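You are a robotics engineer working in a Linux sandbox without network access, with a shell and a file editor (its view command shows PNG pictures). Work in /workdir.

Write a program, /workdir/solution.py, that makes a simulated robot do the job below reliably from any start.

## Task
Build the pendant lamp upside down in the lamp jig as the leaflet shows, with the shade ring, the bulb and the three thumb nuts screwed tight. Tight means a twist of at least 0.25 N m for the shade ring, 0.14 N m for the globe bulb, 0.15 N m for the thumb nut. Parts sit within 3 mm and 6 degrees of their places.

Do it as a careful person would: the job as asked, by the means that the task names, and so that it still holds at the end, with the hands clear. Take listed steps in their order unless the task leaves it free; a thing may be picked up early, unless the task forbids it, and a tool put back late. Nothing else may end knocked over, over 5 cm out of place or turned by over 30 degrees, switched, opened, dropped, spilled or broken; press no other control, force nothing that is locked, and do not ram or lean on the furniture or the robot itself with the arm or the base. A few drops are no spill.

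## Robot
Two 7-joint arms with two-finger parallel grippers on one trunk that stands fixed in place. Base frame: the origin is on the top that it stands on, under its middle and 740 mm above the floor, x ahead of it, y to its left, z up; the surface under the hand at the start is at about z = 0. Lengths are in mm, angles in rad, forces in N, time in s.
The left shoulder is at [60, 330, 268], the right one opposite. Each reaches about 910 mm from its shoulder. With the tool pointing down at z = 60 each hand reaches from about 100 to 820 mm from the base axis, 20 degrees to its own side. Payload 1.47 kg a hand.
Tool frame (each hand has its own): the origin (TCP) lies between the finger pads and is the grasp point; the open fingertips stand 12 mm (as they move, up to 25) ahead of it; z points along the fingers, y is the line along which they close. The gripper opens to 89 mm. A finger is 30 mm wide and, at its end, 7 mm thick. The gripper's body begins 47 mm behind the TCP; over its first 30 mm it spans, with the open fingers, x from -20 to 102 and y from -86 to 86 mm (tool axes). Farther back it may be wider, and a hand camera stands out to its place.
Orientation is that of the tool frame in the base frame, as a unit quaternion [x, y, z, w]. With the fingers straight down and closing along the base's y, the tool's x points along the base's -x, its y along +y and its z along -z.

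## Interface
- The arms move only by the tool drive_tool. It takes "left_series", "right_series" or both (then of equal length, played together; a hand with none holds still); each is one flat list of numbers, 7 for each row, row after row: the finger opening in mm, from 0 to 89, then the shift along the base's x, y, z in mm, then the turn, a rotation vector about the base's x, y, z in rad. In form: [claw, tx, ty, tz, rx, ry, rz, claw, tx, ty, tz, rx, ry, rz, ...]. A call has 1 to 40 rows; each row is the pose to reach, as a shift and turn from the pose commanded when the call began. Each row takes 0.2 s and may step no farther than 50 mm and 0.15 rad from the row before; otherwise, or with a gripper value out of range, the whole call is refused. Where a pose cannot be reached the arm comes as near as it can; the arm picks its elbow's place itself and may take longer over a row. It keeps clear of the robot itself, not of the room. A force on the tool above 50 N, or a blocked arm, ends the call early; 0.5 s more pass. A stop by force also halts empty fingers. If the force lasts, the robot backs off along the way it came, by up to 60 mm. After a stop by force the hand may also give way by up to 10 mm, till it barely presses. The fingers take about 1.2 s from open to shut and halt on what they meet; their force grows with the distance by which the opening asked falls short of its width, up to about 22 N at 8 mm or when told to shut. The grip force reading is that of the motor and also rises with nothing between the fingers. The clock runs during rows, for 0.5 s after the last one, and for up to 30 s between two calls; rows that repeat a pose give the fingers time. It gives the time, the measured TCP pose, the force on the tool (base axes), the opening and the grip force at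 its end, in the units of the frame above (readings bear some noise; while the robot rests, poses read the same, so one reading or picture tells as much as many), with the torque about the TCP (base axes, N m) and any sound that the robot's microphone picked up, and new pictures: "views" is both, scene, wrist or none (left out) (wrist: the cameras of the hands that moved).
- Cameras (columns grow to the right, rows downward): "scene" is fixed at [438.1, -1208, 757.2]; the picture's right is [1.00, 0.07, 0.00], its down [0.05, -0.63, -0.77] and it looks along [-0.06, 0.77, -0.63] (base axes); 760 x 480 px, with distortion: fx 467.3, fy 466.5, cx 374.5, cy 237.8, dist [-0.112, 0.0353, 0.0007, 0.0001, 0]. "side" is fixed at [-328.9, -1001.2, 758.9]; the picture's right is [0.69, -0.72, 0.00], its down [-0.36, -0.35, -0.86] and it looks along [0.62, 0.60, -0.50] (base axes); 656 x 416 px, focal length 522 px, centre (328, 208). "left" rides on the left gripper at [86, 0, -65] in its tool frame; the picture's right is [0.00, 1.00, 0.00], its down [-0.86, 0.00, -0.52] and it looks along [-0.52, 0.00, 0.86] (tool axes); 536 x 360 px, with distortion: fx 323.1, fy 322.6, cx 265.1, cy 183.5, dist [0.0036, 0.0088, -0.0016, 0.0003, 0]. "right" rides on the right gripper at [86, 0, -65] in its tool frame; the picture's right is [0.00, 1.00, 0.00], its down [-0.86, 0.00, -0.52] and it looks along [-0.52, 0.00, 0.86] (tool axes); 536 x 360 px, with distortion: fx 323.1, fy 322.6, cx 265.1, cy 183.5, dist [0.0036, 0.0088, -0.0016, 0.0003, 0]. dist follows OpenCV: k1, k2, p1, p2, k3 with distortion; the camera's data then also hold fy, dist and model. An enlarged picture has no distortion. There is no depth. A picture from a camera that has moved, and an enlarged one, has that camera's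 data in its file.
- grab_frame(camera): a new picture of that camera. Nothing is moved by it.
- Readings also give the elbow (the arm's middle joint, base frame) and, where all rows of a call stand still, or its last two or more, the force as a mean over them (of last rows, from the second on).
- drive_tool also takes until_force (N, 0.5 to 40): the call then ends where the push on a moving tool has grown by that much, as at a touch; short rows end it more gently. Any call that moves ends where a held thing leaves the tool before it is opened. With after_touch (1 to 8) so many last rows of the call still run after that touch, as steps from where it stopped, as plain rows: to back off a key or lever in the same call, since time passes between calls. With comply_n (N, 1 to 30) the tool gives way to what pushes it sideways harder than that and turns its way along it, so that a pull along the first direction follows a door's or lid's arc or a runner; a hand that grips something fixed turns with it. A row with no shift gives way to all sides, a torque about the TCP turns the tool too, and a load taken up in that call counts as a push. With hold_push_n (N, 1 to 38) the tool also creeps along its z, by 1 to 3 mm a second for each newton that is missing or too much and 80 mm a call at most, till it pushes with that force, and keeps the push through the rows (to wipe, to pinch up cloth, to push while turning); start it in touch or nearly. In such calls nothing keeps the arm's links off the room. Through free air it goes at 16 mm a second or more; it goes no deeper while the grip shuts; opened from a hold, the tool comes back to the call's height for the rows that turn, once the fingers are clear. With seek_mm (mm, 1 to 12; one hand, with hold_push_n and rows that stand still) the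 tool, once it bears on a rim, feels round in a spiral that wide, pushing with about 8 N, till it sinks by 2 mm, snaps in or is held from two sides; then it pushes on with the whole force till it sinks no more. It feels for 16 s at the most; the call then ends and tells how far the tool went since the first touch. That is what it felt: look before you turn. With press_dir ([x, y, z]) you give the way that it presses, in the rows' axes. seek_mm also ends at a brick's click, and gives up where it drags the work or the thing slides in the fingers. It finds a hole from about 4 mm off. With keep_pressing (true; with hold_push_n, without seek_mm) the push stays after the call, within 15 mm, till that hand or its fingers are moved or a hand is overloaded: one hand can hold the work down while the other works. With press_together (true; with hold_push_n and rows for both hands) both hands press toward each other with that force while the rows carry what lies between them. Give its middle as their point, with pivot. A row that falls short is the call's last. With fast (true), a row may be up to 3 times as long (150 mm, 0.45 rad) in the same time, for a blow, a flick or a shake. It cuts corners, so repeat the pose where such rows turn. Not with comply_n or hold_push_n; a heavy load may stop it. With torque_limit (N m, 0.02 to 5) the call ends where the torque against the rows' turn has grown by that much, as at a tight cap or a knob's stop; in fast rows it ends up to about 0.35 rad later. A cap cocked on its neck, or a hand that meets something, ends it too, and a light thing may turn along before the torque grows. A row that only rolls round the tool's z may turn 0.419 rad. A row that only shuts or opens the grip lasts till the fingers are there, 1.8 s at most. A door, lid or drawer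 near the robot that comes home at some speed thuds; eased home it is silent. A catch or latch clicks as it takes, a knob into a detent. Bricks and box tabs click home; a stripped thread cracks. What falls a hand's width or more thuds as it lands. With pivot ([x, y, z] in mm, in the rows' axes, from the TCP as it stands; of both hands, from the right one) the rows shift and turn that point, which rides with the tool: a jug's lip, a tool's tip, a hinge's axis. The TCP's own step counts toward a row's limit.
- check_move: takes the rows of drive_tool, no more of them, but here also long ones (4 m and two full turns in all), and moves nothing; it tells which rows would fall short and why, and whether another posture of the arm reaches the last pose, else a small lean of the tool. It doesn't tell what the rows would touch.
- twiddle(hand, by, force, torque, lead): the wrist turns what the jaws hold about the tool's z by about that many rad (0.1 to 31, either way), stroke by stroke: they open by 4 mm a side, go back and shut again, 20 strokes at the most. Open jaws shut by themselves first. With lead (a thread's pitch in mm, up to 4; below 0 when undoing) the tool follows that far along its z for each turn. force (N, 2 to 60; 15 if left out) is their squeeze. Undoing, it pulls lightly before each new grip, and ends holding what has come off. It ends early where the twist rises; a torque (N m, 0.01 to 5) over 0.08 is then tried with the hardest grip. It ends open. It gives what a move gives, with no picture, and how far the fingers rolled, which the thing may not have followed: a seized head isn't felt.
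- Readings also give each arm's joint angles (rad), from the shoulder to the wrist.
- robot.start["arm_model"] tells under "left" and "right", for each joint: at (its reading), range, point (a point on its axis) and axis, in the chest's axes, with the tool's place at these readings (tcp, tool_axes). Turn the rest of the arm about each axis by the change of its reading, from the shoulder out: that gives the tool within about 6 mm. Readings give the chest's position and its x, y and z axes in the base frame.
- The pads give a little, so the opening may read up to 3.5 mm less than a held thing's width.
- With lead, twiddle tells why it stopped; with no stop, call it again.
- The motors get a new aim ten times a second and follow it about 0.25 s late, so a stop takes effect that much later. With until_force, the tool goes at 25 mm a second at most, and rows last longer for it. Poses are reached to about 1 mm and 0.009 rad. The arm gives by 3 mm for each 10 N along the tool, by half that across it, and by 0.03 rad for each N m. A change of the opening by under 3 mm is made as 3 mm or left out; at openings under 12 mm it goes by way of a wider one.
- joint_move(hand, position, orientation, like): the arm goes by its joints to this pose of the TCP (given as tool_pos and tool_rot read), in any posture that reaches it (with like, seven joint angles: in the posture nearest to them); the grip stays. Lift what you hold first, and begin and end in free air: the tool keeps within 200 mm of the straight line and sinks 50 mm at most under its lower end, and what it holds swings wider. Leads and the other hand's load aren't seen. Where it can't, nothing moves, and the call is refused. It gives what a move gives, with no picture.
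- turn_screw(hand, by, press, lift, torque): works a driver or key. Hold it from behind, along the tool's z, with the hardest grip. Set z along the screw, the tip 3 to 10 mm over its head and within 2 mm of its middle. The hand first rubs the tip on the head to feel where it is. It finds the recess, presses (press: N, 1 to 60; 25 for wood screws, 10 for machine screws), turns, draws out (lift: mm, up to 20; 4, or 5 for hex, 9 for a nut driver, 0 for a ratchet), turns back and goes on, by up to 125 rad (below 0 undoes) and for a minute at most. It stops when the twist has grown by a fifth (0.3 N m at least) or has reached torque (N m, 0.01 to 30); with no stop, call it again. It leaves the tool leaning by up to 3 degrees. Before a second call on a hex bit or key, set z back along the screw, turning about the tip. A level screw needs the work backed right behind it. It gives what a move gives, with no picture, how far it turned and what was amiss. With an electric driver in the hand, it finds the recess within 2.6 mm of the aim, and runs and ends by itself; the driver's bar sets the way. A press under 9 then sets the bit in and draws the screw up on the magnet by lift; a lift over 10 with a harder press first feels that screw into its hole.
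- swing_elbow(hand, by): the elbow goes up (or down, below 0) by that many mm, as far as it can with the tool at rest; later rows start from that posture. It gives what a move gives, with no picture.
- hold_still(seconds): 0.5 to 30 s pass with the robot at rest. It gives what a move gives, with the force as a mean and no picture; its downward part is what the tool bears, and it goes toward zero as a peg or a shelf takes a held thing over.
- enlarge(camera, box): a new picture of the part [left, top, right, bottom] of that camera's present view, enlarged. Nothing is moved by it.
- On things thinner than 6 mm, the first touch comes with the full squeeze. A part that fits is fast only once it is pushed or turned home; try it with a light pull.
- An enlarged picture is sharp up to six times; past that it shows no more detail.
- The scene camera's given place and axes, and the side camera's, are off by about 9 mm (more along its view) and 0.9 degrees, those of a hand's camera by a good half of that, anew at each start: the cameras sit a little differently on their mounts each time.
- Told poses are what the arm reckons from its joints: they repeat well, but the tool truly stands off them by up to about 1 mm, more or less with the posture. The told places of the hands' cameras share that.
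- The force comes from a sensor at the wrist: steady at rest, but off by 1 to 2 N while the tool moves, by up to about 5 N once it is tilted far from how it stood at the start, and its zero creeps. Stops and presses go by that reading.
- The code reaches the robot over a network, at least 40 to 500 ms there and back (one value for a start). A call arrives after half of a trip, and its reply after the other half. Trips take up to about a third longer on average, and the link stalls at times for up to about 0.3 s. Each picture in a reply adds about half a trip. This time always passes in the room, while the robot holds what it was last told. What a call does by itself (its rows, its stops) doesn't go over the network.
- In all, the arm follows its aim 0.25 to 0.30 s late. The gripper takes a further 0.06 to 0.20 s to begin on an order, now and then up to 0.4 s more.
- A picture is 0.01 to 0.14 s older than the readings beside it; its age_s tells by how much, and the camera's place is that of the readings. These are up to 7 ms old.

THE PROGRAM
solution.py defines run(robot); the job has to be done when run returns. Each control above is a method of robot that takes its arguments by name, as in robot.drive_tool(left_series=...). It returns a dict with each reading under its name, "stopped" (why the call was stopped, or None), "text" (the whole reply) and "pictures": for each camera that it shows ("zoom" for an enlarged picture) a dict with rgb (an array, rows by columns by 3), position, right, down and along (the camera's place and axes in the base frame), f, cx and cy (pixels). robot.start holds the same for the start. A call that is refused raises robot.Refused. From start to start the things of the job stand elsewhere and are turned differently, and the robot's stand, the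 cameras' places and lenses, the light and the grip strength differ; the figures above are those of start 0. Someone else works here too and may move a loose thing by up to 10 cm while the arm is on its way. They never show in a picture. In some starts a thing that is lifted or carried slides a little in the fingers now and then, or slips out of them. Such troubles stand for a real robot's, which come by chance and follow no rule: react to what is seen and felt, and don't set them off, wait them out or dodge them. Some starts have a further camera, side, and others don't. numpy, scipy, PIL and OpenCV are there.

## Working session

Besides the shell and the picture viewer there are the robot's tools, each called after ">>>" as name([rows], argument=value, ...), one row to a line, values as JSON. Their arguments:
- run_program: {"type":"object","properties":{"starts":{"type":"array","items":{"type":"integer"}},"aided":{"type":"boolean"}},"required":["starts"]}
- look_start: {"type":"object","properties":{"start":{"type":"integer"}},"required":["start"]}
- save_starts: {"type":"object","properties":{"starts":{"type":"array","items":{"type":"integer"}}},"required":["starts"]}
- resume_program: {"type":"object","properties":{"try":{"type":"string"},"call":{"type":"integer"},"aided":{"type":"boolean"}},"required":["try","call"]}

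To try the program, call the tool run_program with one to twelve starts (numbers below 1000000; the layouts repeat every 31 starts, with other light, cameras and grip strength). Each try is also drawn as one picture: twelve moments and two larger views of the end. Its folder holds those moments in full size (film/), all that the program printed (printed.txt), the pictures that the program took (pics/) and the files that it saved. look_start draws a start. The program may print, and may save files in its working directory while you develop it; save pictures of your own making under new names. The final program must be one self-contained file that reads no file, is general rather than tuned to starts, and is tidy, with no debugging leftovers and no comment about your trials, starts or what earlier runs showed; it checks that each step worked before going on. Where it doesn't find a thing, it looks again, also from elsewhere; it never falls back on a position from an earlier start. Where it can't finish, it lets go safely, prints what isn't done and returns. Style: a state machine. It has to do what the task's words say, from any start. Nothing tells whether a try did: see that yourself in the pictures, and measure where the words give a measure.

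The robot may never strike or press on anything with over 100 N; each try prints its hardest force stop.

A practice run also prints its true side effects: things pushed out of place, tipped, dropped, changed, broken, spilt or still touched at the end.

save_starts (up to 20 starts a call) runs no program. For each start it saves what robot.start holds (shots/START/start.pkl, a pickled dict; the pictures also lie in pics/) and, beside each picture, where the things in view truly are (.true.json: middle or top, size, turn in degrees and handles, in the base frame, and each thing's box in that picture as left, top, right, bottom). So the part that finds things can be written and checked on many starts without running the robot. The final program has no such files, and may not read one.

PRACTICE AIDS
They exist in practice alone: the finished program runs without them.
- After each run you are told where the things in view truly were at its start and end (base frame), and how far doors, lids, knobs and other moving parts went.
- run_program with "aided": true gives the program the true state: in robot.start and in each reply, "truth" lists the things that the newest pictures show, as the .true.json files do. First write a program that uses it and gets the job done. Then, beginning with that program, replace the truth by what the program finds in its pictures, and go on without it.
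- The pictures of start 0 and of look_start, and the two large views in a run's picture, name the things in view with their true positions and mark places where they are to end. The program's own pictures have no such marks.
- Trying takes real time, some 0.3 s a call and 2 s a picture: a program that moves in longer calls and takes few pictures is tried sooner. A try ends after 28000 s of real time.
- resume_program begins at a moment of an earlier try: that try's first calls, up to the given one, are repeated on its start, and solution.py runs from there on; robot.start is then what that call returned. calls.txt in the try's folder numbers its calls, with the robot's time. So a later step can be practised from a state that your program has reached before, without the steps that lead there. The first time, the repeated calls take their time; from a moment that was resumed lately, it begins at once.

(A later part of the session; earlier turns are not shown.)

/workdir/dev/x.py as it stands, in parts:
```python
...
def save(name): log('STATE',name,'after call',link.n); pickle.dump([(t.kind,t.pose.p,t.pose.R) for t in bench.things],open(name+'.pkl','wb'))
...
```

```bash
cd /workdir && cat dev/src/60_plans.py; cat dev/t7.py dev/fake.py dev/mk.sh
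```

```text
# ---------------------------------------------------------------------------
# The parts: how each is held and where it goes
# ---------------------------------------------------------------------------

class Thread(NamedTuple):
    lead: float
    torque: float
    squeeze: float


class Part(NamedTuple):
    """Heights are those of the underside, in the frame of the thing that the part goes onto."""
    onto: str
    width: float            # across the grip
    pads: tuple             # heights on its own axis at which the pads may lie
    past: float             # how far the fingertips reach past there
    slants: tuple           # degrees between the tool and its axis, for putting it on
    entry: float            # where it first meets the lamp
    stop: float             # how far down it goes without turning
    seat: float             # where it ends
    thread: Thread = None


PARTS = {
    'socket': Part('jig', 38, (72, 84, 58), 12, (42, 34, 52), JIG_TOP, 15, 15),
    'sleeve': Part('socket', 54, (22,), 10, (0, 15), SOCKET_TOP, 36, 36),
    'collar': Part('socket', 58, (7,), 5, (0, 15), SOCKET_TOP, 68, 68),
    'shade': Part('socket', 18, (), 0, (), SOCKET_TOP, 80, 80),
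    'washer': Part('socket', 56, (2,), 2, (0,), SOCKET_TOP, 83, 83),
    'ring': Part('socket', 56, (8,), 5, (0,), SOCKET_TOP, 95, 87, Thread(3.0, 0.38, 20)),
    'bulb': Part('socket', 46, (GLOBE,), 11, (21, 27), SOCKET_TOP, 94, 80, Thread(3.0, 0.21, 15)),
    'guard': Part('shade', 24, (62,), 6, (0,), STUD_TOP, SHADE_RIM, SHADE_RIM),
    'nut': Part('shade', 22, (9,), 6, (0,), STUD_TOP, 91, 83, Thread(1.25, 0.22, 15)),
}
ORDER = [*PARTS, 'nut', 'nut']
HOVER, LIFT = 80.0, 30.0


class Grasp(NamedTuple):
    cost: float
    tool: Pose
    opening: float


def axial_grasp(part, azimuth, slant=0.0, camera_side=1, height=None, past=None):
    """The tool in a part's frame: closing across its axis, the hand leaning out toward the azimuth."""
    out = heading(azimuth)
    z, x = -out * np.sin(slant) - Z * np.cos(slant), camera_side * (out * np.cos(slant) - Z * np.sin(slant))
    reach = (part.past if past is None else past) - tip_reach(part.width)
    return Pose((height or part.pads[0]) * Z + reach * z, np.column_stack([x, np.cross(z, x), z]))


def rim_grasp(azimuth, camera_side):
    """The shade's rim between the fingers, with one fingertip bearing under the bowl."""
    out, slant = heading(azimuth), np.radians(42.5)
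    z, x = -out * np.sin(slant) - Z * np.cos(slant), camera_side * np.cross(Z, out)
    return Pose(STUD_CIRCLE * out + (SHADE_RIM - 1.5) * Z + 13 * z, np.column_stack([x, np.cross(z, x), z]))


def grasps(thing, mounting):
    """The ways to take a thing as it lies: those from which it can be put on, or all that will carry it."""
    part, pose = PARTS[thing.kind], thing.pose
    if thing.kind == 'shade':
        return [Grasp(2 * abs(off), pose * rim_grasp(a + np.pi / 3 + off, side), 44)
                for a in around(3) for off in (0, 0.25, -0.25, 0.5, -0.5) for side in (1, -1)]
    slants, tools = list(np.radians(part.slants)), []
    if pose.tilt > 0.4:
        upward = np.arctan2(pose.R[2, 1], pose.R[2, 0])
        slants = slants if mounting else [pose.tilt, pose.tilt - 0.35, pose.tilt + 0.35, *slants]
        for (k, slant), (j, height), off, side in product(enumerate(slants), enumerate(part.pads), (0, 0.3, -0.3), (1, -1)):
            if side > 0 or not mounting:
                tools.append((0.6 * (k + j) + 4 * abs(off), axial_grasp(part, upward + off, slant, side, height)))
    else:
        slants = slants if mounting or thing.kind in ('washer', 'guard') else [0.0, np.radians(15)]
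        for (k, slant), azimuth, side in product(enumerate(slants), YAWS, (1, -1)):
            past = part.past - 15.5 * np.tan(slant) * (thing.kind != 'socket')
            if side > 0 or 0 < slant < 0.4:
                tools.append(((0.6 if slants[0] else 3) * k, axial_grasp(part, azimuth, slant, side, past=past)))
    return [Grasp(cost + more, pose * tool, part.width + extra) for cost, tool in tools for extra, more in ((18, 0), (8, 2))]


class Errand(NamedTuple):
    """One arm takes one thing to the lamp or, if a spot is given, there."""
    arm: Arm
    thing: Thing
    opening: float
    approach: Approach
    spot: Pose = None


class Planner:
    """Chooses what to fetch next, with which arm and how."""

    def __init__(self, bench, arms):
        self.bench, self.arms = bench, arms
        self.mounted, self.moves = [], Counter()

    @property
    def loose(self):
        """The parts that are still to go on, in the leaflet's order."""
        return [thing for kind in PARTS for thing in self.bench.all(kind) if thing not in self.mounted]

    def stud(self, nut):
        """The stud of a nut that is on, or else the next free one."""
        nuts = [thing for thing in self.mounted if thing.kind == 'nut'] + [nut]
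        return STUDS[nuts.index(nut)]

    def place(self, thing, height, yaw=0.0):
        """The thing's pose on the lamp with its underside at this height."""
        aside = self.stud(thing) if thing.kind == 'nut' else 0
        return self.bench.one(PARTS[thing.kind].onto).pose * upright(aside + height * Z, yaw)

    def lamp_with(self, count):
        """The poses that the next so many parts will have on the lamp."""
        poses = {}
        for thing in self.loose[:count]:
            with imagining(poses):
                poses[thing] = self.place(thing, PARTS[thing.kind].seat)
        return poses

    def puttings(self, arm, thing, grasp, poses, up):
        """Approaches that bring the thing, held by this grasp, to one of the poses."""
        width = PARTS[thing.kind].width
        goals = [(0, (pose * grasp.inverse()).shifted(3 * Z)) for pose in poses]
        return arm.approaches(goals, up=up - 3, openings=(width, width + 12), ignore=[thing])

    def mountings(self, arm, thing, grasp):
        part = PARTS[thing.kind]
        yaws = {'socket': around(2), 'guard': around(3)}.get(thing.kind, YAWS)
        poses = [self.place(thing, part.stop, yaw) for yaw in yaws]
        return self.puttings(arm, thing, grasp, poses, part.entry - part.stop + LIFT)

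    def takings(self, arm, thing, choices):
        """Yields (approach, opening) for those of the grasps that the arm can make, best first."""
        width = PARTS[thing.kind].width
        for opening in sorted({grasp.opening for grasp in choices}, reverse=True):
            goals = [(grasp.cost, grasp.tool) for grasp in choices if grasp.opening == opening]
            for approach in arm.approaches(goals, back=HOVER, openings=(width, opening), ignore=[thing]):
                yield approach, opening

    def can_take(self, thing):
        return any(next(self.takings(arm, thing, grasps(thing, False)), None) for arm in self.arms)

    def to_mount(self, thing, arms=None):
        """The best errand that takes the thing straight to the lamp, or None."""
        errands = []
        for arm in arms or self.arms:
            for approach, opening in islice(self.takings(arm, thing, grasps(thing, True)), 30 if thing.kind == 'socket' else 8):
                mounting = next(self.mountings(arm, thing, approach.goal.inverse() * thing.pose), None)
                if mounting:
                    errands.append((approach.cost + mounting.cost + 0.5 * arm.parked, Errand(arm, thing, opening, approach)))
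                    if mounting.cost < 1.5:
                        break
        return min(errands, key=lambda pair: pair[0])[1] if errands else None

    def free_spots(self, thing):
        """Bare places on the top that the finished lamp leaves open, the nearest roomy ones first."""
        across = [other.middle[1] for other in self.bench.things]
        spots = np.array([(x, y, 8) for x in np.arange(180, 560, 20) for y in np.arange(min(across), max(across), 20)])
        room = np.min([self.bench.distance(spots + z * Z, [thing]) for z in (0, 70)], 0) - thing.shape.extent
        from_lamp = np.linalg.norm((spots - self.bench.one('jig').pose.p)[:, :2], axis=1)
        way = np.linalg.norm(spots - thing.middle, axis=1)
        good = (room > 25) & (from_lamp > 215) & self.bench.open_top(spots)
        good &= np.min([column_distance(spots, shoulder) for shoulder in self.bench.shoulders], 0) > 140
        chosen = []
        for k in np.argsort(way + 6 * np.maximum(0, 55 - room)):
            if good[k] and all(flat_distance(spots[k], other) > 55 for other in chosen):
                chosen.append(spots[k] * (X + Y))
        return chosen[:24]

    def restings(self, thing, spot):
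        """Poses in which the thing may be laid on the spot; lying things point away from the robot first."""
        if thing.pose.tilt < 0.4:
            return [upright(spot, thing.pose.yaw)]
        upward = np.arctan2(thing.pose.R[2, 1], thing.pose.R[2, 0])
        lying = resting(thing.kind, LYING[thing.kind]) * upright((0, 0, 0), np.pi - upward)
        return [upright(spot, np.pi + yaw) * lying for yaw in (0, 0.8, -0.8, 1.6, -1.6)]

    def to_set_aside(self, thing, arms=None):
        """An errand that takes the thing to where it can be mounted from when its turn comes, or None."""
        if self.moves[thing] >= 4:
            return None
        takings = [(arm, *taking) for arm in arms or self.arms for taking in islice(self.takings(arm, thing, grasps(thing, False)), 1)]
        takings.sort(key=lambda taking: taking[1].cost + 0.5 * taking[0].parked)
        lamp = self.lamp_with(min(self.loose.index(thing), len(self.loose) - len(self.bench.all('nut'))))
        for spot in self.free_spots(thing) if takings else ():
            for pose, (arm, approach, opening) in product(self.restings(thing, spot), takings):
                if next(self.layings(arm, thing, approach.goal.inverse() * thing.pose, pose), None):
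                    with imagining({**lamp, thing: pose}):
                        errand = self.to_mount(thing)
                    if errand and errand.approach.cost < 3:
                        return Errand(arm, thing, opening, approach, pose)
        return None

    def layings(self, arm, thing, grasp, pose):
        poses = [pose] if pose.tilt > 0.4 else [pose * upright((0, 0, 0), yaw) for yaw in YAWS]
        return self.puttings(arm, thing, grasp, poses, LIFT + 10)

    def to_free(self, thing):
        """An errand that sets the thing aside or, failing that, a neighbour that hems it in."""
        neighbours = [other for other in self.loose if flat_distance(other.middle, thing.middle) < 130]
        neighbours.sort(key=lambda other: flat_distance(other.middle, thing.middle))
        return next(filter(None, (self.to_set_aside(other) for other in neighbours)), None)

    def next_errand(self):
        """First clears away what the next part would cover, then fetches that part."""
        thing, *later = self.loose
        for other in later if thing.kind in ('socket', 'sleeve', 'collar', 'shade', 'guard') else ():
            if flat_distance(other.middle, self.bench.one('jig').middle) < 300:
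                with imagining(self.lamp_with(1)):
                    covered = not self.can_take(other)
                errand = covered and self.to_free(other)
                if errand:
                    return errand
        return self.to_mount(thing) or self.to_free(thing)
exec(open('/workdir/dev/dl.py').read()); exec(open('/workdir/dev/fake.py').read())
LY={9:(56,(555,-184),10),13:(46,(566,-278),-1),10:(95,(527,-205),-24),15:(95,(556,-132),83),19:(95,(365,-210),150),25:(95,(421,-235),-102),30:(95,(381,-358),193)}
def world(s):
    T=true_things(s); L=s%31; J={4:(405,270),26:(405,320),16:(305,-130)}.get(L,(405,-130))
    for t in T:
        if t.kind=='socket' and L in LY: d,c,y=LY[L]; t.pose=upright((*c,0),np.radians(y))*resting('socket',d)*upright((0,0,0),np.pi/2)
        if t.kind=='bulb' and L in(9,13): t.pose=t.pose.turned(turn(Z*np.radians(72)),t.middle)
        if t.kind in('shade','guard'): t.pose.p[2]=0
    return T+[Thing('jig',upright((*J,0),np.pi/2))]
if __name__=='__main__' and sys.argv[0].endswith('t7.py'):
  for s in [int(a) for a in sys.argv[1:]]:
    link=Link(Fake(s)); bench=Bench(); L,R=Arm(link,'left',bench),Arm(link,'right',bench); L.other,R.other=R,L
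    for t in world(s): bench.add(t)
    pl=Planner(bench,[L,R]); out=[]; t0=time.time(); worst=0
    while pl.loose:
        t1=time.time(); e=pl.next_errand(); worst=max(worst,time.time()-t1)
        if e is None: out.append('STUCK '+pl.loose[0].kind); break
        t=e.thing; tag=f'{e.arm.side[0].upper()}:{t.kind[:4]}'+(f'/{np.degrees(angle_between(e.approach.goal.axis,-Z)):.0f}' if e.approach.goal.axis[2]>-.99 else '')+(f'({e.approach.cost:.0f})' if e.approach.cost>2 else '')
        if e.spot: out.append(tag+f'>{e.spot.p[0]:.0f},{e.spot.p[1]:.0f}'); t.pose=e.spot; pl.moves[t]+=1
        else:
            g=e.approach.goal.inverse()*t.pose; m=next(pl.mountings(e.arm,t,g)); out.append(tag+(f'[{m.cost:.0f}]' if m.cost>2 else '')); t.pose=(m.goal*g).shifted(Z*(PARTS[t.kind].seat-PARTS[t.kind].stop-3)); pl.mounted.append(t)
        e.arm.parked=False; e.arm.other.parked=True
    print(s,f'{time.time()-t0:.0f}s/{worst:.0f}',' '.join(out),flush=True)
# kinematic stand-in for the robot (planning checks only)
class FakeRefused(Exception): pass
class Fake:
    Refused=FakeRefused
    def __init__(s,start):
        s.start=pickle.load(open(f'/workdir/shots/{start}/start.pkl','rb')); s.r=dict(s.start)
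        chest=Pose(s.r['chest position'],np.array(s.r['chest axes']).T)
        s.ch={h:Chain(s.r['arm_model'][h],chest) for h in('left','right')}; s.q={h:np.array(s.r[h+'_joint angles']) for h in s.ch}; s.t=0; s.watch=None
        for h in s.ch: s.put(h,s.q[h])
    def put(s,h,q):
        s.q[h]=q; p,R,_,_=s.ch[h].forward(q)
        s.r[h+'_tool_pos']=p[0].round(1).tolist(); s.r[h+'_tool_rot']=Rotation.from_matrix(R[0]).as_quat().tolist(); s.r[h+'_joint angles']=q.tolist()
    def reply(s,dt): s.t+=dt; return dict(s.r,time=round(s.t,1),stopped=None,text='')
    def joint_move(s,hand,position,orientation,like):
        q,ok=s.ch[hand].solve(np.array([like]),np.array(position),Rotation.from_quat(orientation).as_matrix(),list(range(7)))
        if not ok[0]: raise FakeRefused('ik')
        dt=np.abs(q[0]-s.q[hand]).max()/0.8+0.7; s.put(hand,q[0]); return s.reply(dt)
    def drive_tool(s,left_series=None,right_series=None,**kw):
        for h,ser in(('left',left_series),('right',right_series)):
            if ser is None: continue
            p,R,_,_=s.ch[h].forward(s.q[h]); rows=np.reshape(ser,(-1,7))
            for row in rows:
                q,ok=s.ch[h].solve(s.q[h][None],p[0]+row[1:4],turn(row[4:])@R[0],list(range(7)))
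                if not ok[0]: print('FAKE: falls short',h,p[0]+row[1:4])
                s.put(h,q[0]); s.r[h+'_finger_gap']=min(row[0],88.8)
        return s.reply(0.2*len(rows)+0.5)
    def twiddle(s,**kw): return s.reply(5)
#!/bin/bash
# mk.sh experiment.py : library + rig + experiment -> solution.py
cd /workdir/dev; cat $(ls src/*.py | grep -v '/9') rig.py $@ > ../solution.py; python3 -m py_compile ../solution.py
```

```bash
cd /workdir && cat dev/rig.py dev/x.py dev/dl.py dev/e13.py dev/t6.py
```

```text
# ---- development rig
import pickle
from PIL import Image
np.set_printoptions(precision=2, suppress=True, linewidth=200)
LOGF = open('log.txt', 'w')
def log(*w):
    print(*w, file=LOGF, flush=True)
_call = Link.call
def _logged(self, control, **a):
    r = _call(self, control, **a)
    self.n = getattr(self, 'n', 0) + 1
    if 'left_tool_pos' in r:
        hs = [a['hand']] if 'hand' in a else [h for h in ('left', 'right') if h + '_series' in a] or ['left', 'right']
        extra = ' / '.join(l for l in r['text'].split('\n') if not l.startswith(('left_', 'right_', 'chest', 'time', 'stops so far', 'hardest')) and 'joints allow' not in l)
        for h in hs:
            log(f"  #{self.n} {r['time']} {control[:5]} {h[0]} p{r[h+'_tool_pos']} F{r[h+'_force']} M{r[h+'_moment']} g{r[h+'_finger_gap']}/{r[h+'_gripper_force']}".replace(', ', ','), {k: v for k, v in a.items() if not k.endswith('series') and k not in ('hand', 'position', 'orientation', 'like')} or '', extra)
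    return r
Link.call = _logged
NAMES = {'lamp socket': 'socket', 'neck sleeve': 'sleeve', 'brass collar': 'collar', 'dome shade': 'shade', 'heat washer': 'washer', 'wire guard': 'guard', 'shade ring': 'ring', 'globe bulb': 'bulb', 'thumb nut': 'nut', 'socket block': 'block', 'washer rest': 'rest', 'lamp leaflet': 'leaflet'}
def true_thing(t):
    k = NAMES[t['name']]; c = np.array(t['centre']); yaw = np.radians(t['yaw'])
    if k == 'leaflet':
        return Thing(k, upright(c * (1, 1, 0) - 96.5 * heading(yaw + np.pi / 2), yaw + np.pi / 2))
    if k in ('shade', 'guard'):
        yaw += np.pi / 2; c = c - heading(yaw) * (10 if k == 'guard' else 0); c[2] = t['size'][2] / 2 if c[2] < 50 else c[2]
    if t['tilt'] > 20:
        Rm = turn(Z * (yaw + np.pi)) @ turn(Y * np.radians(t['tilt']))
        return Thing(k, Pose(c - Rm[:, 2] * t['size'][2] / 2, Rm))
    return Thing(k, upright(c - Z * t['size'][2] / 2, yaw))
def setup(robot, truth=None):
    link = Link(robot); bench = Bench()
    if 'arm_model' not in link.reading: link.reading['arm_model'] = ARM_MODEL
    L, R = Arm(link, 'left', bench), Arm(link, 'right', bench); L.other, R.other = R, L
    bench.things = [true_thing(t) for t in (truth or robot.start['truth'])]
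    bench.front_wall = bench.one('leaflet').pose.p[0] + 205
    bench.left_wall = max(520, bench.one('shade').pose.p[1] + 200)
    return link, bench, L, R
def true_now(link, *kinds):
    r = link.call('grab_frame', camera='scene')
    for t in r['truth']:
        if NAMES.get(t['name']) in kinds: log('   TRUE', t['name'], t['centre'], 'yaw', t['yaw'], 'tilt', t['tilt'])
SAVED = {}
def keep(name, pic):
    SAVED[name] = dict({k: v for k, v in pic.__dict__.items() if k not in ('tones', 'fingers', 'colours')}, camera=(pic.camera.p, pic.camera.R), tool=pic.tool and (pic.tool.p, pic.tool.R))
    Image.fromarray(pic.rgb).save(name + '.png'); pickle.dump(SAVED, open('saved.pkl', 'wb'))
def zoom_on(arm, point, size):
    cam = arm.pose * arm.mount; v = cam.inverse()(point)
    u, w = 265.1 + 323.1 * v[0] / v[2], 183.5 + 323.1 * v[1] / v[2]
    hh = np.clip(size * 323 / v[2] / 2, 30, 180); hw = hh * 536 / 360
    u = np.clip(u, hw, 536 - hw); w = np.clip(w, hh, 360 - hh)
    return arm.look([u - hw, w - hh, u + hw, w + hh])
def mount_of(c): return Pose(NOMINAL_MOUNT.p + c[:3], turn(np.array(c[3:6]) / 1000) @ NOMINAL_MOUNT.R)
CAL0 = {'left': [1.563, -1.376, -2.663, -4.465, 5.147, -1.43], 'right': [2.917, 1.294, -11.692, -4.087, -4.354, 1.089]}
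J=np.array([405,-129.7,0])
def begin(robot,state=None):
    global link,bench,L,R
    st=pickle.load(open('/workdir/shots/0/start.pkl','rb'))
    robot.start['arm_model']=st['arm_model']
    link=Link(robot); bench=Bench()
    L,R=Arm(link,'left',bench),Arm(link,'right',bench); L.other,R.other=R,L
    if state: bench.things=[Thing(k,Pose(p,Rm)) for k,p,Rm in pickle.load(open(state,'rb'))]
    else: bench.things=[true_thing(t) for t in robot.start['truth']]+[Thing('jig',upright(J,np.pi/2))]
    bench.front_wall=770
    for a in(L,R): a.mount=mount_of(CAL0[a.side])
def save(name): log('STATE',name,'after call',link.n); pickle.dump([(t.kind,t.pose.p,t.pose.R) for t in bench.things],open(name+'.pkl','wb'))
def pick(a,t,tipz,w,yaws=YAWS,at=None,extra=16):
    log('PICK',t.kind); a.other.park()
    c=t.pose.p if at is None else np.array(at)
    p=np.r_[c[:2],tipz+tip_reach(w)]
    balls=hand_balls(w+extra); costs=[]
    for y in yaws:
        d=(bench.distance(tool_down(p,y)(balls[:,:3]),(t,bench.one('rest')) if t.kind=='washer' else (t,))-balls[:,3]).min(); costs.append(max(0,15-d)/3 if d>1 else np.inf)
    goal=a.go([tool_down(p+Z*90,y) for y in yaws],costs,then=[-Z*90])
    a.drive(goal.shifted(-Z*80),opening=w+extra); a.drive(goal.shifted(-Z*90),rest=1)
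    a.set_opening(max(0,w-9)); a.load=t; a.grasp=a.pose.inverse()*t.pose
    a.shift(Z*60,rest=3)
def over(a,p,down,yaws=YAWS):
    g=a.grasp.inverse(); goal=a.go([upright(p+Z*20,y)*g for y in yaws],then=[-Z*(down+20)])
    a.drive(goal.shifted(-Z*20),rest=1); a.drive(goal.shifted(-Z*20)); return goal
def release(a,w,up=70):
    a.load.pose=a.pose*a.grasp; log('   believed',a.load.pose.p); a.load=None; a.set_opening(w+14); a.shift(Z*up)
def move(a,t,tip,w,to):
    pick(a,t,tip,w); over(a,np.r_[to,10],12,[t.pose.yaw]); a.shift(-Z*13,step=3,until_force=3); release(a,w)
def tells(*kinds):
    r=link.call('grab_frame',camera='scene')
    for t in r['truth']:
        if NAMES.get(t['name']) in kinds: log('   TRUE',t['name'],t['centre'],'yaw',t['yaw'],'tilt',t['tilt'])
    return r['truth']
import pickle,time,json,glob,sys,os
from PIL import Image
for _f in sorted(glob.glob('/workdir/dev/src/*.py')): exec(compile(open(_f).read(),_f,'exec'))
np.set_printoptions(precision=2,suppress=True,linewidth=200)
def mount_of(c): return Pose(NOMINAL_MOUNT.p+c[:3],turn(c[3:6])@NOMINAL_MOUNT.R)
CAL=pickle.load(open('/workdir/dev/cal007.pkl','rb'))
def loadpic(png,mount=None):
    d=json.load(open(png[:-4]+'.json')); d['rgb']=np.array(Image.open(png).convert('RGB'))
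    if mount is None: return Picture(d)
    told=Picture(d).camera
    return Picture(d,(told*NOMINAL_MOUNT.inverse()).p,mount,88.8)
def ortho(pic,c,half,cell):
    g=np.arange(-half,half+1e-6,cell); P=np.stack(np.broadcast_arrays(c[0]-g[:,None],c[1]-g[None,:],c[2]),-1)
    return sample(pic.rgb,pic.project(P))
def sheet(ims,cols,out='/workdir/pics/m.png'):
    h=max(i.shape[0] for i in ims);w=max(i.shape[1] for i in ims)
    W=np.zeros((h*((len(ims)+cols-1)//cols),w*min(cols,len(ims)),3),np.uint8)
    for k,i in enumerate(ims):
        if i.ndim==2: i=np.dstack([i]*3)
        W[k//cols*h:k//cols*h+i.shape[0],k%cols*w:k%cols*w+i.shape[1]]=np.clip(i,0,255)
    Image.fromarray(W).save(out)
def truth(s):
    th={}
    for f in glob.glob(f'/workdir/shots/{s}/pics/*.true.json'):
        for t in json.load(open(f))['things']: th[t['name'],tuple(t['centre'])]=t
    return list(th.values())
def saved(run):
    S=pickle.load(open(glob.glob(f'/workdir/runs/{run}*/saved.pkl')[0],'rb')); out={}
    for n in S:
        p=Picture.__new__(Picture); p.__dict__.update(S[n]); p.camera=Pose(*S[n]['camera']); p.tool=S[n]['tool'] and Pose(*S[n]['tool']); out[n]=p; p.fingers=[Thing('fingers',p.tool,Shape(*finger_solids(p.opening)))] if p.tool else []; p.__dict__.pop('tones',None)
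    return out
def overlay(pic,pts,k=2,box=None,col=(0,255,0),im=None):
    if im is None: im=cv2.resize(pic.rgb,None,fx=k,fy=k,interpolation=cv2.INTER_CUBIC)
    for u,v in (pic.project(pts)+0.5)*k-0.5:
        if 0<=u<im.shape[1] and 0<=v<im.shape[0]: cv2.circle(im,(int(round(u)),int(round(v))),1 if k>2 else 0,col,-1)
    return im
def show(pic,things,others=(),k=3,gain=1.3,crop=True,pad=12):
    im=cv2.resize(np.clip(pic.rgb*float(gain),0,255).astype(np.uint8),None,fx=k,fy=k,interpolation=cv2.INTER_CUBIC); al=[]
    for t in things:
        e,_=t.shape.edges(t.pose.inverse()(pic.camera.p)); e=t.pose(e); e=e[pic.sees(e,[*things,*others])]; al.append(e); overlay(pic,e,k,im=im)
    al=np.vstack(al)
    if crop and len(al):
        uv=pic.project(al); a=np.maximum(uv.min(0)-pad,0).astype(int); b=(uv.max(0)+pad).astype(int); im=im[a[1]*k:b[1]*k,a[0]*k:b[0]*k]
    return im[::-1,::-1]
SURV=[0,1,2,3,4,7,9,10,12,13,15,16]
def survey(s):
    raw=pickle.load(open(glob.glob(f'/workdir/runs/*_start{s}/survey.pkl')[0],'rb')); out=[]
    for h in('right','left'):
        e=Eye(); P=[Picture(d,p,g,e) for a,d,p,g in raw if a==h]; e.calibrate(P); out+=P
    return out
def DEBUG(*a): pass
_r=open('/workdir/dev/rig.py').read(); exec(_r[_r.index('NAMES ='):_r.index('def setup')])
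def true_things(s): return [true_thing(t) for t in truth(s) if t['name'] in NAMES]
import time
def run(robot):
    t0=time.time()
    link=Link(robot); bench=Bench(); L,R=Arm(link,'left',bench),Arm(link,'right',bench); L.other,R.other=R,L
    bench.left_wall=max(520,L.pose.p[1]+140); bench.front_wall=650
    out=[]
    def station(a,x,y):
        a.go([tool_down((x,y,330),w) for w in YAWS]); q=a.joints; p=a.pose
        rolls=np.array([-2.36,-0.79,0.79,2.36])*(1 if q[6]<0 else -1); sense=a.chain.forward(q)[3][0,6,2]
        for r in rolls:
            k=q.copy(); k[6]=r; g=p.turned(turn(Z*(r-q[6])*sense))
            link.call('joint_move',hand=a.side,position=g.p.tolist(),orientation=Rotation.from_matrix(g.R).as_quat().tolist(),like=k.tolist())
            d=link.call('grab_frame',camera=a.side)['pictures'][a.side]; out.append((a.side,dict(d),a.pose.p,a.gap)); log('real',time.time()-t0)
    station(R,360,-560); station(L,360,330); station(R,360,-250); R.park(); station(L,360,60)
    pickle.dump(out,open('survey.pkl','wb'))
exec(open('/workdir/dev/dl.py').read())
for s in [int(a) for a in sys.argv[1:]] or SURV:
    t0=time.time(); P=survey(s); T=true_things(s); V=PlanView(P,(60,-800),(740,850)); found=[]; out=[]
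    pts=V.points; allowed=(mast_distance(pts)>10)&(column_distance(pts,(60,330,268))>10)&(column_distance(pts,(60,-330,268))>10)
    for kind in list(LOOKS)+['nut','nut']:
        L=[]
        def DEBUG(k,sc,q,n,t): L.append((sc,q,n,t))
        t=find(kind,V,allowed,found)
        if t is None: out.append(f'{kind} NONE {[(round(float(a),2),round(b,2),x.middle.round()) for a,b,c,x in L[:2]]}'); continue
        found.append(t); sc,q,n,_=[l for l in L if l[3] is t][0]; sec=max([l[0]+l[1] for l in L if flat_distance(l[3].middle,t.middle)>25 and kind!='nut'],default=0)
        if kind=='leaflet': allowed=allowed&((pts-t.pose.p)@t.pose.R[:,0]<30)
        if kind=='jig': V=PlanView(P,(60,t.pose.p[1]-480),(t.pose.p[0]+260,t.pose.p[1]+480)); pts=V.points; lf=found[0].pose; allowed=(mast_distance(pts)>10)&(column_distance(pts,(60,330,268))>10)&(column_distance(pts,(60,-330,268))>10)&((pts-lf.p)@lf.R[:,0]<30)
        if kind=='socket': print('   ',[(round(float(a),2),round(b,2),tuple(x.middle[:2].round().tolist()),round(x.pose.tilt*57)) for a,b,c,x in L[:5]])
        tt=[x for x in T if x.kind==kind]
        e=min([flat_distance(x.pose((0,0,x.shape.middle[2])),t.pose((0,0,t.shape.middle[2]))) for x in tt]) if tt else t.pose.p[:2].round(1)
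        ex=''
        if kind in('shade','guard'): ex=f' y{np.degrees(wrap(t.pose.yaw-tt[0].pose.yaw,2*np.pi/3)):.0f}'
        if kind=='jig': ex=f' y{np.degrees(t.pose.yaw):.0f}'
        if kind=='leaflet': ex=f' {(t.pose.p-tt[0].pose.p).round()} y{np.degrees(t.pose.yaw-tt[0].pose.yaw):.0f}'
        if kind=='socket': ex=f' t{np.degrees(t.pose.tilt):.0f}'
        if kind=='bulb': ex=f' a{np.degrees(angle_between(t.pose.axis,tt[0].pose.axis)):.0f}'
        out.append(f'{kind[:3]} {sc:.1f}/{q:.2f}'+(f'/{sec:.1f}' if sec else '')+f' e{np.round(e,1)}{ex}')
    print(s,f'{time.time()-t0:.0f}s',' | '.join(o for o in out if o[:3] in('soc','res') or 'NONE' in o),flush=True)
```

View /workdir/start0/pics/000_scene.png

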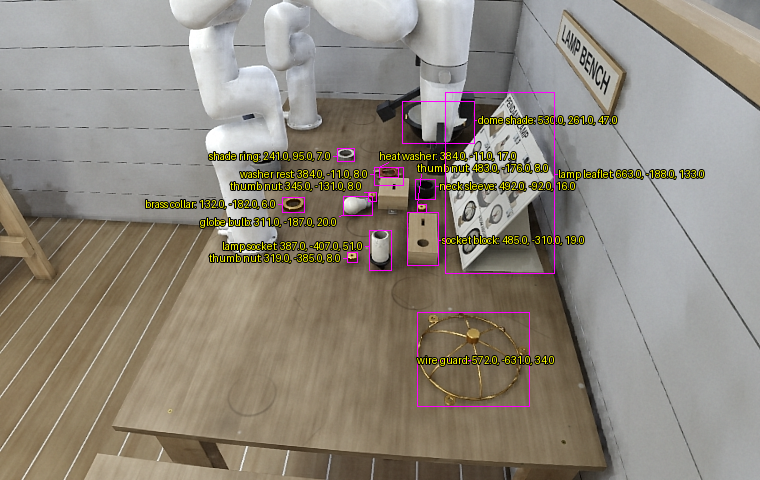

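```bash
cd /workdir && head -c 5000 lay.txt; ls runs; ls runs/026*; nproc
```

```text
START 0 ['scene', 'right', 'left', 'side'] L [461.6, 30.3, 354.6] R [488.8, -440.7, 328.2] chest [-0.0, 0.0, 267.9] [1.0, 0.0004, 0.0] scene [  438.1 -1208.    757.2]
    brass collar [132.0, -182.0, 6.0] [58.0, 58.0, 12.0] -63.0 0 si sc ri le 
    dome shade [530.0, 261.0, 47.0] [240.0, 236.0, 94.0] -130.0 0 si sc ri le 
    globe bulb [311.0, -187.0, 20.0] [46.0, 46.0, 84.0] 36.0 79 si sc ri le 
    heat washer [384.0, -11.0, 17.0] [56.0, 56.0, 4.0] -72.0 0 si sc ri le 
    lamp leaflet [663.0, -188.0, 133.0] [420.0, 193.0, 265.0] -87.0 0 si sc ri le 
    lamp socket [387.0, -407.0, 51.0] [48.0, 48.0, 102.0] -43.0 0 si sc ri le 
    neck sleeve [492.0, -92.0, 16.0] [54.0, 54.0, 32.0] -145.0 0 si sc ri le 
    shade ring [241.0, 95.0, 7.0] [56.0, 56.0, 14.0] -123.0 0 si sc ri le 
    socket block [485.0, -310.0, 19.0] [150.0, 70.0, 38.0] -90.0 0 si sc ri le 
    thumb nut [319.0, -385.0, 8.0] [22.0, 22.0, 16.0] 21.0 0 si sc ri le 
    thumb nut [345.0, -131.0, 8.0] [22.0, 22.0, 16.0] 23.0 0 si sc ri le 
    thumb nut [483.0, -176.0, 8.0] [22.0, 22.0, 16.0] 51.0 0 si sc ri le 
    washer rest [384.0, -11.0, 8.0] [75.0, 75.0, 15.0] -72.0 0 si sc ri le 
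    wire guard [572.0, -631.0, 34.0] [212.0, 221.0, 70.0] 39.0 0 si sc ri le 
START 1 ['scene', 'right', 'left', 'side'] L [390.6, 29.6, 299.7] R [246.9, -683.9, 265.5] chest [0.1, -0.1, 268.3] [1.0, 0.0, 0.0] scene [ 335.3 -265.9 1304. ]
    brass collar [502.0, -27.0, 6.0] [58.0, 58.0, 12.0] 9.0 0 si sc ri le 
    dome shade [512.0, 290.0, 47.0] [240.0, 236.0, 94.0] -158.0 0 si sc ri le 
    globe bulb [466.0, -468.0, 20.0] [46.0, 46.0, 84.0] -167.0 79 si sc ri le 
    heat washer [382.0, 32.0, 17.0] [56.0, 56.0, 4.0] -110.0 0 si sc ri le 
    lamp leaflet [674.0, -150.0, 133.0] [420.0, 193.0, 265.0] -90.0 0 si sc ri le 
    lamp socket [502.0, -183.0, 51.0] [48.0, 48.0, 102.0] -158.0 0 si sc ri le 
    neck sleeve [327.0, -411.0, 16.0] [54.0, 54.0, 32.0] 162.0 0 si sc ri le 
    shade ring [247.0, -192.0, 7.0] [56.0, 56.0, 14.0] 172.0 0 si sc ri le 
    socket block [485.0, -310.0, 19.0] [150.0, 70.0, 38.0] -90.0 0 si sc ri le 
    thumb nut [150.0, 46.0, 8.0] [22.0, 22.0, 16.0] 26.0 0 si sc ri le 
    thumb nut [231.0, -323.0, 8.0] [22.0, 22.0, 16.0] -87.0 0 si sc ri le 
    thumb nut [302.0, -75.0, 8.0] [22.0, 22.0, 16.0] 166.0 0 si sc ri le 
    washer rest [382.0, 32.0, 8.0] [75.0, 75.0, 15.0] -110.0 0 si sc ri le 
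    wire guard [409.0, -668.0, 34.0] [212.0, 221.0, 70.0] -149.0 0 si sc ri le 
START 2 ['scene', 'right', 'left', 'side'] L [366.4, 138.9, 326.6] R [400.2, -231.7, 294.1] chest [-0.0, -0.2, 268.1] [1.0, 0.0004, 0.0] scene [  527.6 -1173.8  1189.6]
    brass collar [163.0, 20.0, 6.0] [58.0, 58.0, 12.0] 68.0 0 si sc ri le 
    dome shade [540.0, 258.0, 47.0] [240.0, 236.0, 94.0] -170.0 0 si sc ri le 
    globe bulb [387.0, -403.0, 20.0] [46.0, 46.0, 84.0] -112.0 79 si sc ri le 
    heat washer [386.0, -6.0, 17.0] [56.0, 56.0, 4.0] -76.0 0 si sc ri le 
    lamp leaflet [674.0, -150.0, 133.0] [420.0, 193.0, 265.0] -90.0 0 si sc ri le 
    lamp socket [512.0, -194.0, 51.0] [48.0, 48.0, 102.0] -126.0 0 si sc ri le 
    neck sleeve [314.0, -227.0, 16.0] [54.0, 54.0, 32.0] -125.0 0 si sc ri le 
    shade ring [515.0, -29.0, 7.0] [56.0, 56.0, 14.0] 130.0 0 si sc ri le 
    socket block [485.0, -310.0, 19.0] [150.0, 70.0, 38.0] -90.0 0 si sc ri le 
    thumb nut [246.0, -411.0, 8.0] [22.0, 22.0, 16.0] -171.0 0 si sc ri le 
    thumb nut [253.0, 97.0, 8.0] [22.0, 22.0, 16.0] -40.0 0 si sc ri le 
    thumb nut [259.0, -66.0, 8.0] [22.0, 22.0, 16.0] -53.0 0 si sc ri le 
    washer rest [386.0, -6.0, 8.0] [75.0, 75.0, 15.0] -76.0 0 si sc ri le 
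    wire guard [512.0, -582.0, 34.0] [212.0, 221.0, 70.0] 10.0 0 si sc ri le 
START 3 ['scene', 'right', 'left', 'side'] L [459.0, 61.7, 359.1] R [469.0, -456.2, 327.0] chest [0.0, 0.0, 268.1] [1.0, 0.0004, 0.0] scene [ 738.9  523.  1038.8]
    brass collar [223.0, -62.0, 6.0] [58.0, 58.0, 12.0] -178.0 0 si sc ri le 
    dome shade [557.0, 316.0, 47.0] [240.0, 236.0, 94.0] 140.0 0 si sc ri le 
    globe bulb [354.0, -219.0, 20.0] [46.0, 46.0, 84.0] -21.0 79 si sc ri le 
    heat washer [329.0, 38.0, 17.0] [56.0, 56.0, 4.0] -87.0 0 si sc ri le 
    lamp leaflet [674.0, -150.0, 133.0] [420.0, 193.0, 265.0] -90.0 0 si sc ri le 
    lamp socket [346.0, -406.0, 51.0] [48.0, 48.0, 102.0] -2.0 0 si sc ri le 
    neck sleeve [465.0, 3.0, 16.0] [54.0, 54.0, 32.0] 21.0 0 si sc ri le 
    shade ring [478.0, -99.0, 7.0] [56.0, 56.0, 14.0] -64.0 0 si sc ri le 
    socket block [485.0, -310.0, 19.0] [150.0, 70.0, 38.0] -90.0 0 si sc ri le 
    thumb nut [276.0, -122.0, 8.0] [22.0, 22.0, 16.0] 36.0 0 si sc ri le 
    thumb nut [375.0, -334.0, 8.0] [22.0, 22.0, 16.0] -17.0 0 si sc ri le 
    thumb nut [468.0, -179.0, 8.0] [22.0, 22.0, 16.0] 81.0 0 si sc ri le 
    washer rest [329.0, 38.0, 8.0] [75.0, 75.0, 15.0] -87.0 0 si sc ri le 
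    wire guard [561.0, -603.0, 34.0] [212.0, 221.0, 70.0] -94.0 0 si sc ri le 
START 4 ['scene', '003_start0
004_start10
005_start0
006_start0
006_start4
006_start9
007_start0
007_start1
007_start12
007_start2
007_start3
007_start7
008_start0
009_start0
010_start0
011_start0
012_start0
013_start0
014_start0
015_start0
016_start0
017_start0
018_start0
019_start0
020_start0
021_start0
022_start0
022_start2
022_start3
022_start7
023_start0
024_start0
025_start0
026_start0
027_start0
027_start1
027_start10
027_start12
027_start13
027_start15
027_start16
027_start2
027_start3
027_start4
027_start7
027_start9
calls.txt
film
film.png
guard.png
guard104.png
guard98.png
guard_down.png
guard_on.pkl
guard_on.png
guard_over.pkl
lamp.png
log.txt
nut_down.png
nut_on.pkl
nut_on.png
nut_over.png
pics
printed.txt
saved.pkl
solution.py
2
```

```bash
cd /workdir && tail -22 runs/024*/log.txt | cut -c1-260; echo; grep -n -i "twidd\|until\|TRUE" runs/025*/log.txt | cut -c1-330 | tail -24; echo; tail -22 runs/026*/log.txt | cut -c1-420
```

```text
  #1 188.7 drive l p[305.3,-128.9,183.2] F[-1.0,0.6,-2.7] M[-0.08,0.23,-0.05] g16.3/22.2  
  #2 189.9 drive l p[304.6,-129.2,182.4] F[-0.7,0.4,-2.3] M[-0.05,0.28,-0.03] g16.3/21.5  
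  #3 191.1 drive l p[304.4,-129.0,181.5] F[-0.5,0.5,-2.7] M[-0.06,0.25,-0.04] g16.3/21.9  
  #4 192.3 drive l p[304.6,-128.9,180.3] F[-0.4,0.8,-2.5] M[-0.1,0.28,-0.06] g16.3/22.5  
   TRUE lamp socket [405.0, -129.0, 66.0] yaw -91.0 tilt 0
   TRUE dome shade [405.0, -130.0, 158.0] yaw 149.0 tilt 0
  #6 195.6 drive l p[304.6,-128.9,180.5] F[-0.5,0.7,-2.9] M[-0.08,0.25,-0.05] g16.3/21.8  
   TRUE lamp socket [405.0, -129.0, 66.0] yaw -91.0 tilt 0
   TRUE dome shade [405.0, -129.0, 158.0] yaw 149.0 tilt 0
  #8 198.9 drive l p[305.3,-129.2,180.8] F[-0.6,0.7,-2.5] M[-0.09,0.26,-0.06] g16.3/21.5  
   TRUE lamp socket [405.0, -129.0, 66.0] yaw -91.0 tilt 0
   TRUE dome shade [406.0, -130.0, 158.0] yaw 149.0 tilt 0
  #10 200.2 drive l p[305.4,-128.9,178.6] F[-0.8,0.4,-2.6] M[-0.05,0.24,-0.03] g16.3/22.1  
  #11 201.5 drive l p[305.5,-129.2,175.5] F[-0.8,0.6,-2.4] M[-0.07,0.25,-0.04] g16.3/22.1  
  #12 202.7 drive l p[304.4,-129.2,173.3] F[-0.6,0.6,-2.4] M[-0.07,0.27,-0.04] g16.3/21.6  
  #13 203.9 drive l p[304.6,-129.1,170.3] F[-0.7,0.6,-2.5] M[-0.08,0.26,-0.05] g16.3/22.1  
  #14 205.1 drive l p[304.7,-129.1,168.3] F[-0.8,0.6,-2.3] M[-0.08,0.26,-0.04] g16.3/22.1  
  #15 206.3 drive l p[304.7,-129.3,165.1] F[-0.7,0.7,-2.5] M[-0.09,0.25,-0.05] g16.3/22.1  
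  #16 207.6 drive l p[304.8,-129.4,164.2] F[-0.8,0.5,-0.8] M[-0.15,0.07,-0.09] g16.3/21.9  
  #17 208.8 drive l p[304.3,-129.6,163.6] F[-1.5,1.1,3.2] M[-0.06,-0.06,0.01] g15.9/21.8  
   TRUE lamp socket [405.0, -129.0, 66.0] yaw -91.0 tilt 0
   TRUE dome shade [405.0, -130.0, 142.0] yaw 149.0 tilt 1

3:   TRUE lamp socket [405.0, -129.0, 66.0] yaw -91.0 tilt 0
4:   TRUE dome shade [406.0, -130.0, 142.0] yaw 149.0 tilt 0
20:  #18 234.9 drive l p[405.4,-130.2,120.5] F[-0.7,0.6,1.2] M[-0.08,-0.1,0.03] g54.4/21.1 {'until_force': 4} stopped in row 10 (left hand): the force on the tool changed by as much as was asked; the commanded pose now lies on the row's line, as far along as the tool got
36:  #33 255.1 drive l p[404.9,-130.1,133.4] F[-0.6,0.5,0.4] M[-0.07,-0.09,0.04] g54.8/21.2 {'until_force': 4} stopped in row 9 (left hand): the force on the tool changed by as much as was asked; the commanded pose now lies on the row's line, as far along as the tool got
37:   TRUE dome shade [405.0, -129.0, 142.0] yaw 149.0 tilt 0
38:   TRUE heat washer [406.0, -130.0, 100.0] yaw -92.0 tilt 0
39:   TRUE shade ring [405.0, -129.0, 117.0] yaw -120.0 tilt 0
40:  #35 329.5 twidd l p[404.1,-129.9,127.8] F[-0.4,0.0,-0.1] M[0.0,-0.04,0.03] g68.5/0.2 {'by': 30, 'force': 20, 'torque': 0.38, 'lead': 3} fingers rolled: 18.291 / strokes: 8 / stopped: the twist at the wrist rose to the torque asked for
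42:   TRUE dome shade [405.0, -130.0, 142.0] yaw 150.0 tilt 0
43:   TRUE heat washer [404.0, -130.0, 100.0] yaw -84.0 tilt 0
44:   TRUE shade ring [405.0, -130.0, 109.0] yaw -131.0 tilt 0
58:   TRUE globe bulb [331.0, -13.0, 329.0] yaw -90.0 tilt 55
60:  #53 362.0 drive l p[328.5,8.6,344.6] F[-1.0,0.0,-0.2] M[-0.02,-0.08,0.16] g66.2/0.1 {'until_force': 4} 
68:   TRUE globe bulb [408.0, -128.0, 183.0] yaw -150.0 tilt 2
70:  #63 377.3 drive l p[405.0,-129.5,178.9] F[-2.5,-0.2,-0.4] M[0.07,0.03,0.02] g45.9/21.9 {'until_force': 4} stopped in row 13 (left hand): the force on the tool changed by as much as was asked; the commanded pose now lies on the row's line, as far along as the tool got
71:   TRUE globe bulb [406.0, -129.0, 151.0] yaw -150.0 tilt 1
72:  #65 444.9 twidd l p[404.8,-128.9,171.0] F[-1.0,0.1,-0.1] M[-0.01,-0.14,0.03] g67.7/0.1 {'by': 30, 'force': 15, 'torque': 0.21, 'lead': 3} fingers rolled: 20.42 / strokes: 7
73:   TRUE globe bulb [405.0, -129.0, 139.0] yaw 120.0 tilt 0
74:  #67 471.2 twidd l p[404.1,-129.0,169.7] F[-1.1,-0.3,-0.2] M[0.06,-0.16,0.03] g67.3/0.0 {'by': 30, 'force': 15, 'torque': 0.21, 'lead': 3} fingers rolled: 2.409 / strokes: 3 / stopped: the twist at the wrist rose to the torque asked for
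75:   TRUE globe bulb [405.0, -129.0, 137.0] yaw -48.0 tilt 0
78:   TRUE dome shade [406.0, -130.0, 142.0] yaw 149.0 tilt 0

  #38 514.1 drive r p[349.7,-220.8,214.5] F[0.4,0.0,0.4] M[-0.06,0.02,-0.02] g21.1/20.7 {'until_force': 3} stopped in row 7 (right hand): the force on the tool changed by as much as was asked; the commanded pose now lies on the row's line, as far along as the tool got
   TRUE dome shade [405.0, -127.0, 143.0] yaw 150.0 tilt 2
   TRUE thumb nut [350.0, -221.0, 196.0] yaw 93.0 tilt 2
   TRUE thumb nut [319.0, -385.0, 8.0] yaw 21.0 tilt 0
   TRUE thumb nut [231.0, -530.0, 8.0] yaw 53.0 tilt 0
  #41 577.6 twidd r p[349.2,-220.7,209.5] F[0.4,0.2,0.6] M[-0.04,0.06,0.0] g32.6/0.0 {'by': 30, 'force': 15, 'torque': 0.22, 'lead': 2} fingers rolled: 20.246 / strokes: 7
   TRUE dome shade [405.0, -127.0, 142.0] yaw 150.0 tilt 1
   TRUE thumb nut [350.0, -221.0, 191.0] yaw 24.0 tilt 1
   TRUE thumb nut [319.0, -385.0, 8.0] yaw 21.0 tilt 0
   TRUE thumb nut [231.0, -530.0, 8.0] yaw 53.0 tilt 0
  #43 638.0 twidd r p[349.0,-219.5,207.8] F[0.1,-0.1,0.8] M[0.0,0.02,-0.01] g31.4/0.0 {'by': 30, 'force': 15, 'torque': 0.22, 'lead': 2} fingers rolled: 13.614 / strokes: 7
   TRUE dome shade [405.0, -127.0, 142.0] yaw 149.0 tilt 1
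   TRUE thumb nut [349.0, -221.0, 189.0] yaw -43.0 tilt 1
   TRUE thumb nut [319.0, -385.0, 8.0] yaw 21.0 tilt 0
   TRUE thumb nut [231.0, -530.0, 8.0] yaw 53.0 tilt 0
  #45 672.1 twidd r p[347.5,-219.4,207.3] F[0.3,-0.2,0.2] M[0.02,0.04,0.0] g31.4/0.1 {'by': 30, 'force': 15, 'torque': 0.22, 'lead': 2} fingers rolled: 4.485 / strokes: 4 / stopped: the twist at the wrist rose to the torque asked for
   TRUE dome shade [405.0, -127.0, 142.0] yaw 148.0 tilt 1
   TRUE thumb nut [348.0, -220.0, 189.0] yaw 67.0 tilt 1
   TRUE thumb nut [319.0, -385.0, 8.0] yaw 21.0 tilt 0
   TRUE thumb nut [231.0, -530.0, 8.0] yaw 53.0 tilt 0
  #47 673.2 drive r p[347.7,-219.5,286.8] F[0.3,0.1,0.3] M[-0.02,0.04,0.0] g12.6/0.1  
STATE nut_on after call 48
```

```bash
cd /workdir && python3 - <<'E'
from PIL import Image
import glob
d=glob.glob('runs/026*')[0]
ims=[Image.open(f'{d}/{n}.png') for n in ('guard104','lamp','nut_over','nut_down')]
W=Image.new('RGB',(1072,720))
for k,i in enumerate(ims): W.paste(i.resize((536,360)).rotate(180),(k%2*536,k//2*360))
W.save('pics/m.png')
E
```

```text
(no output)
```

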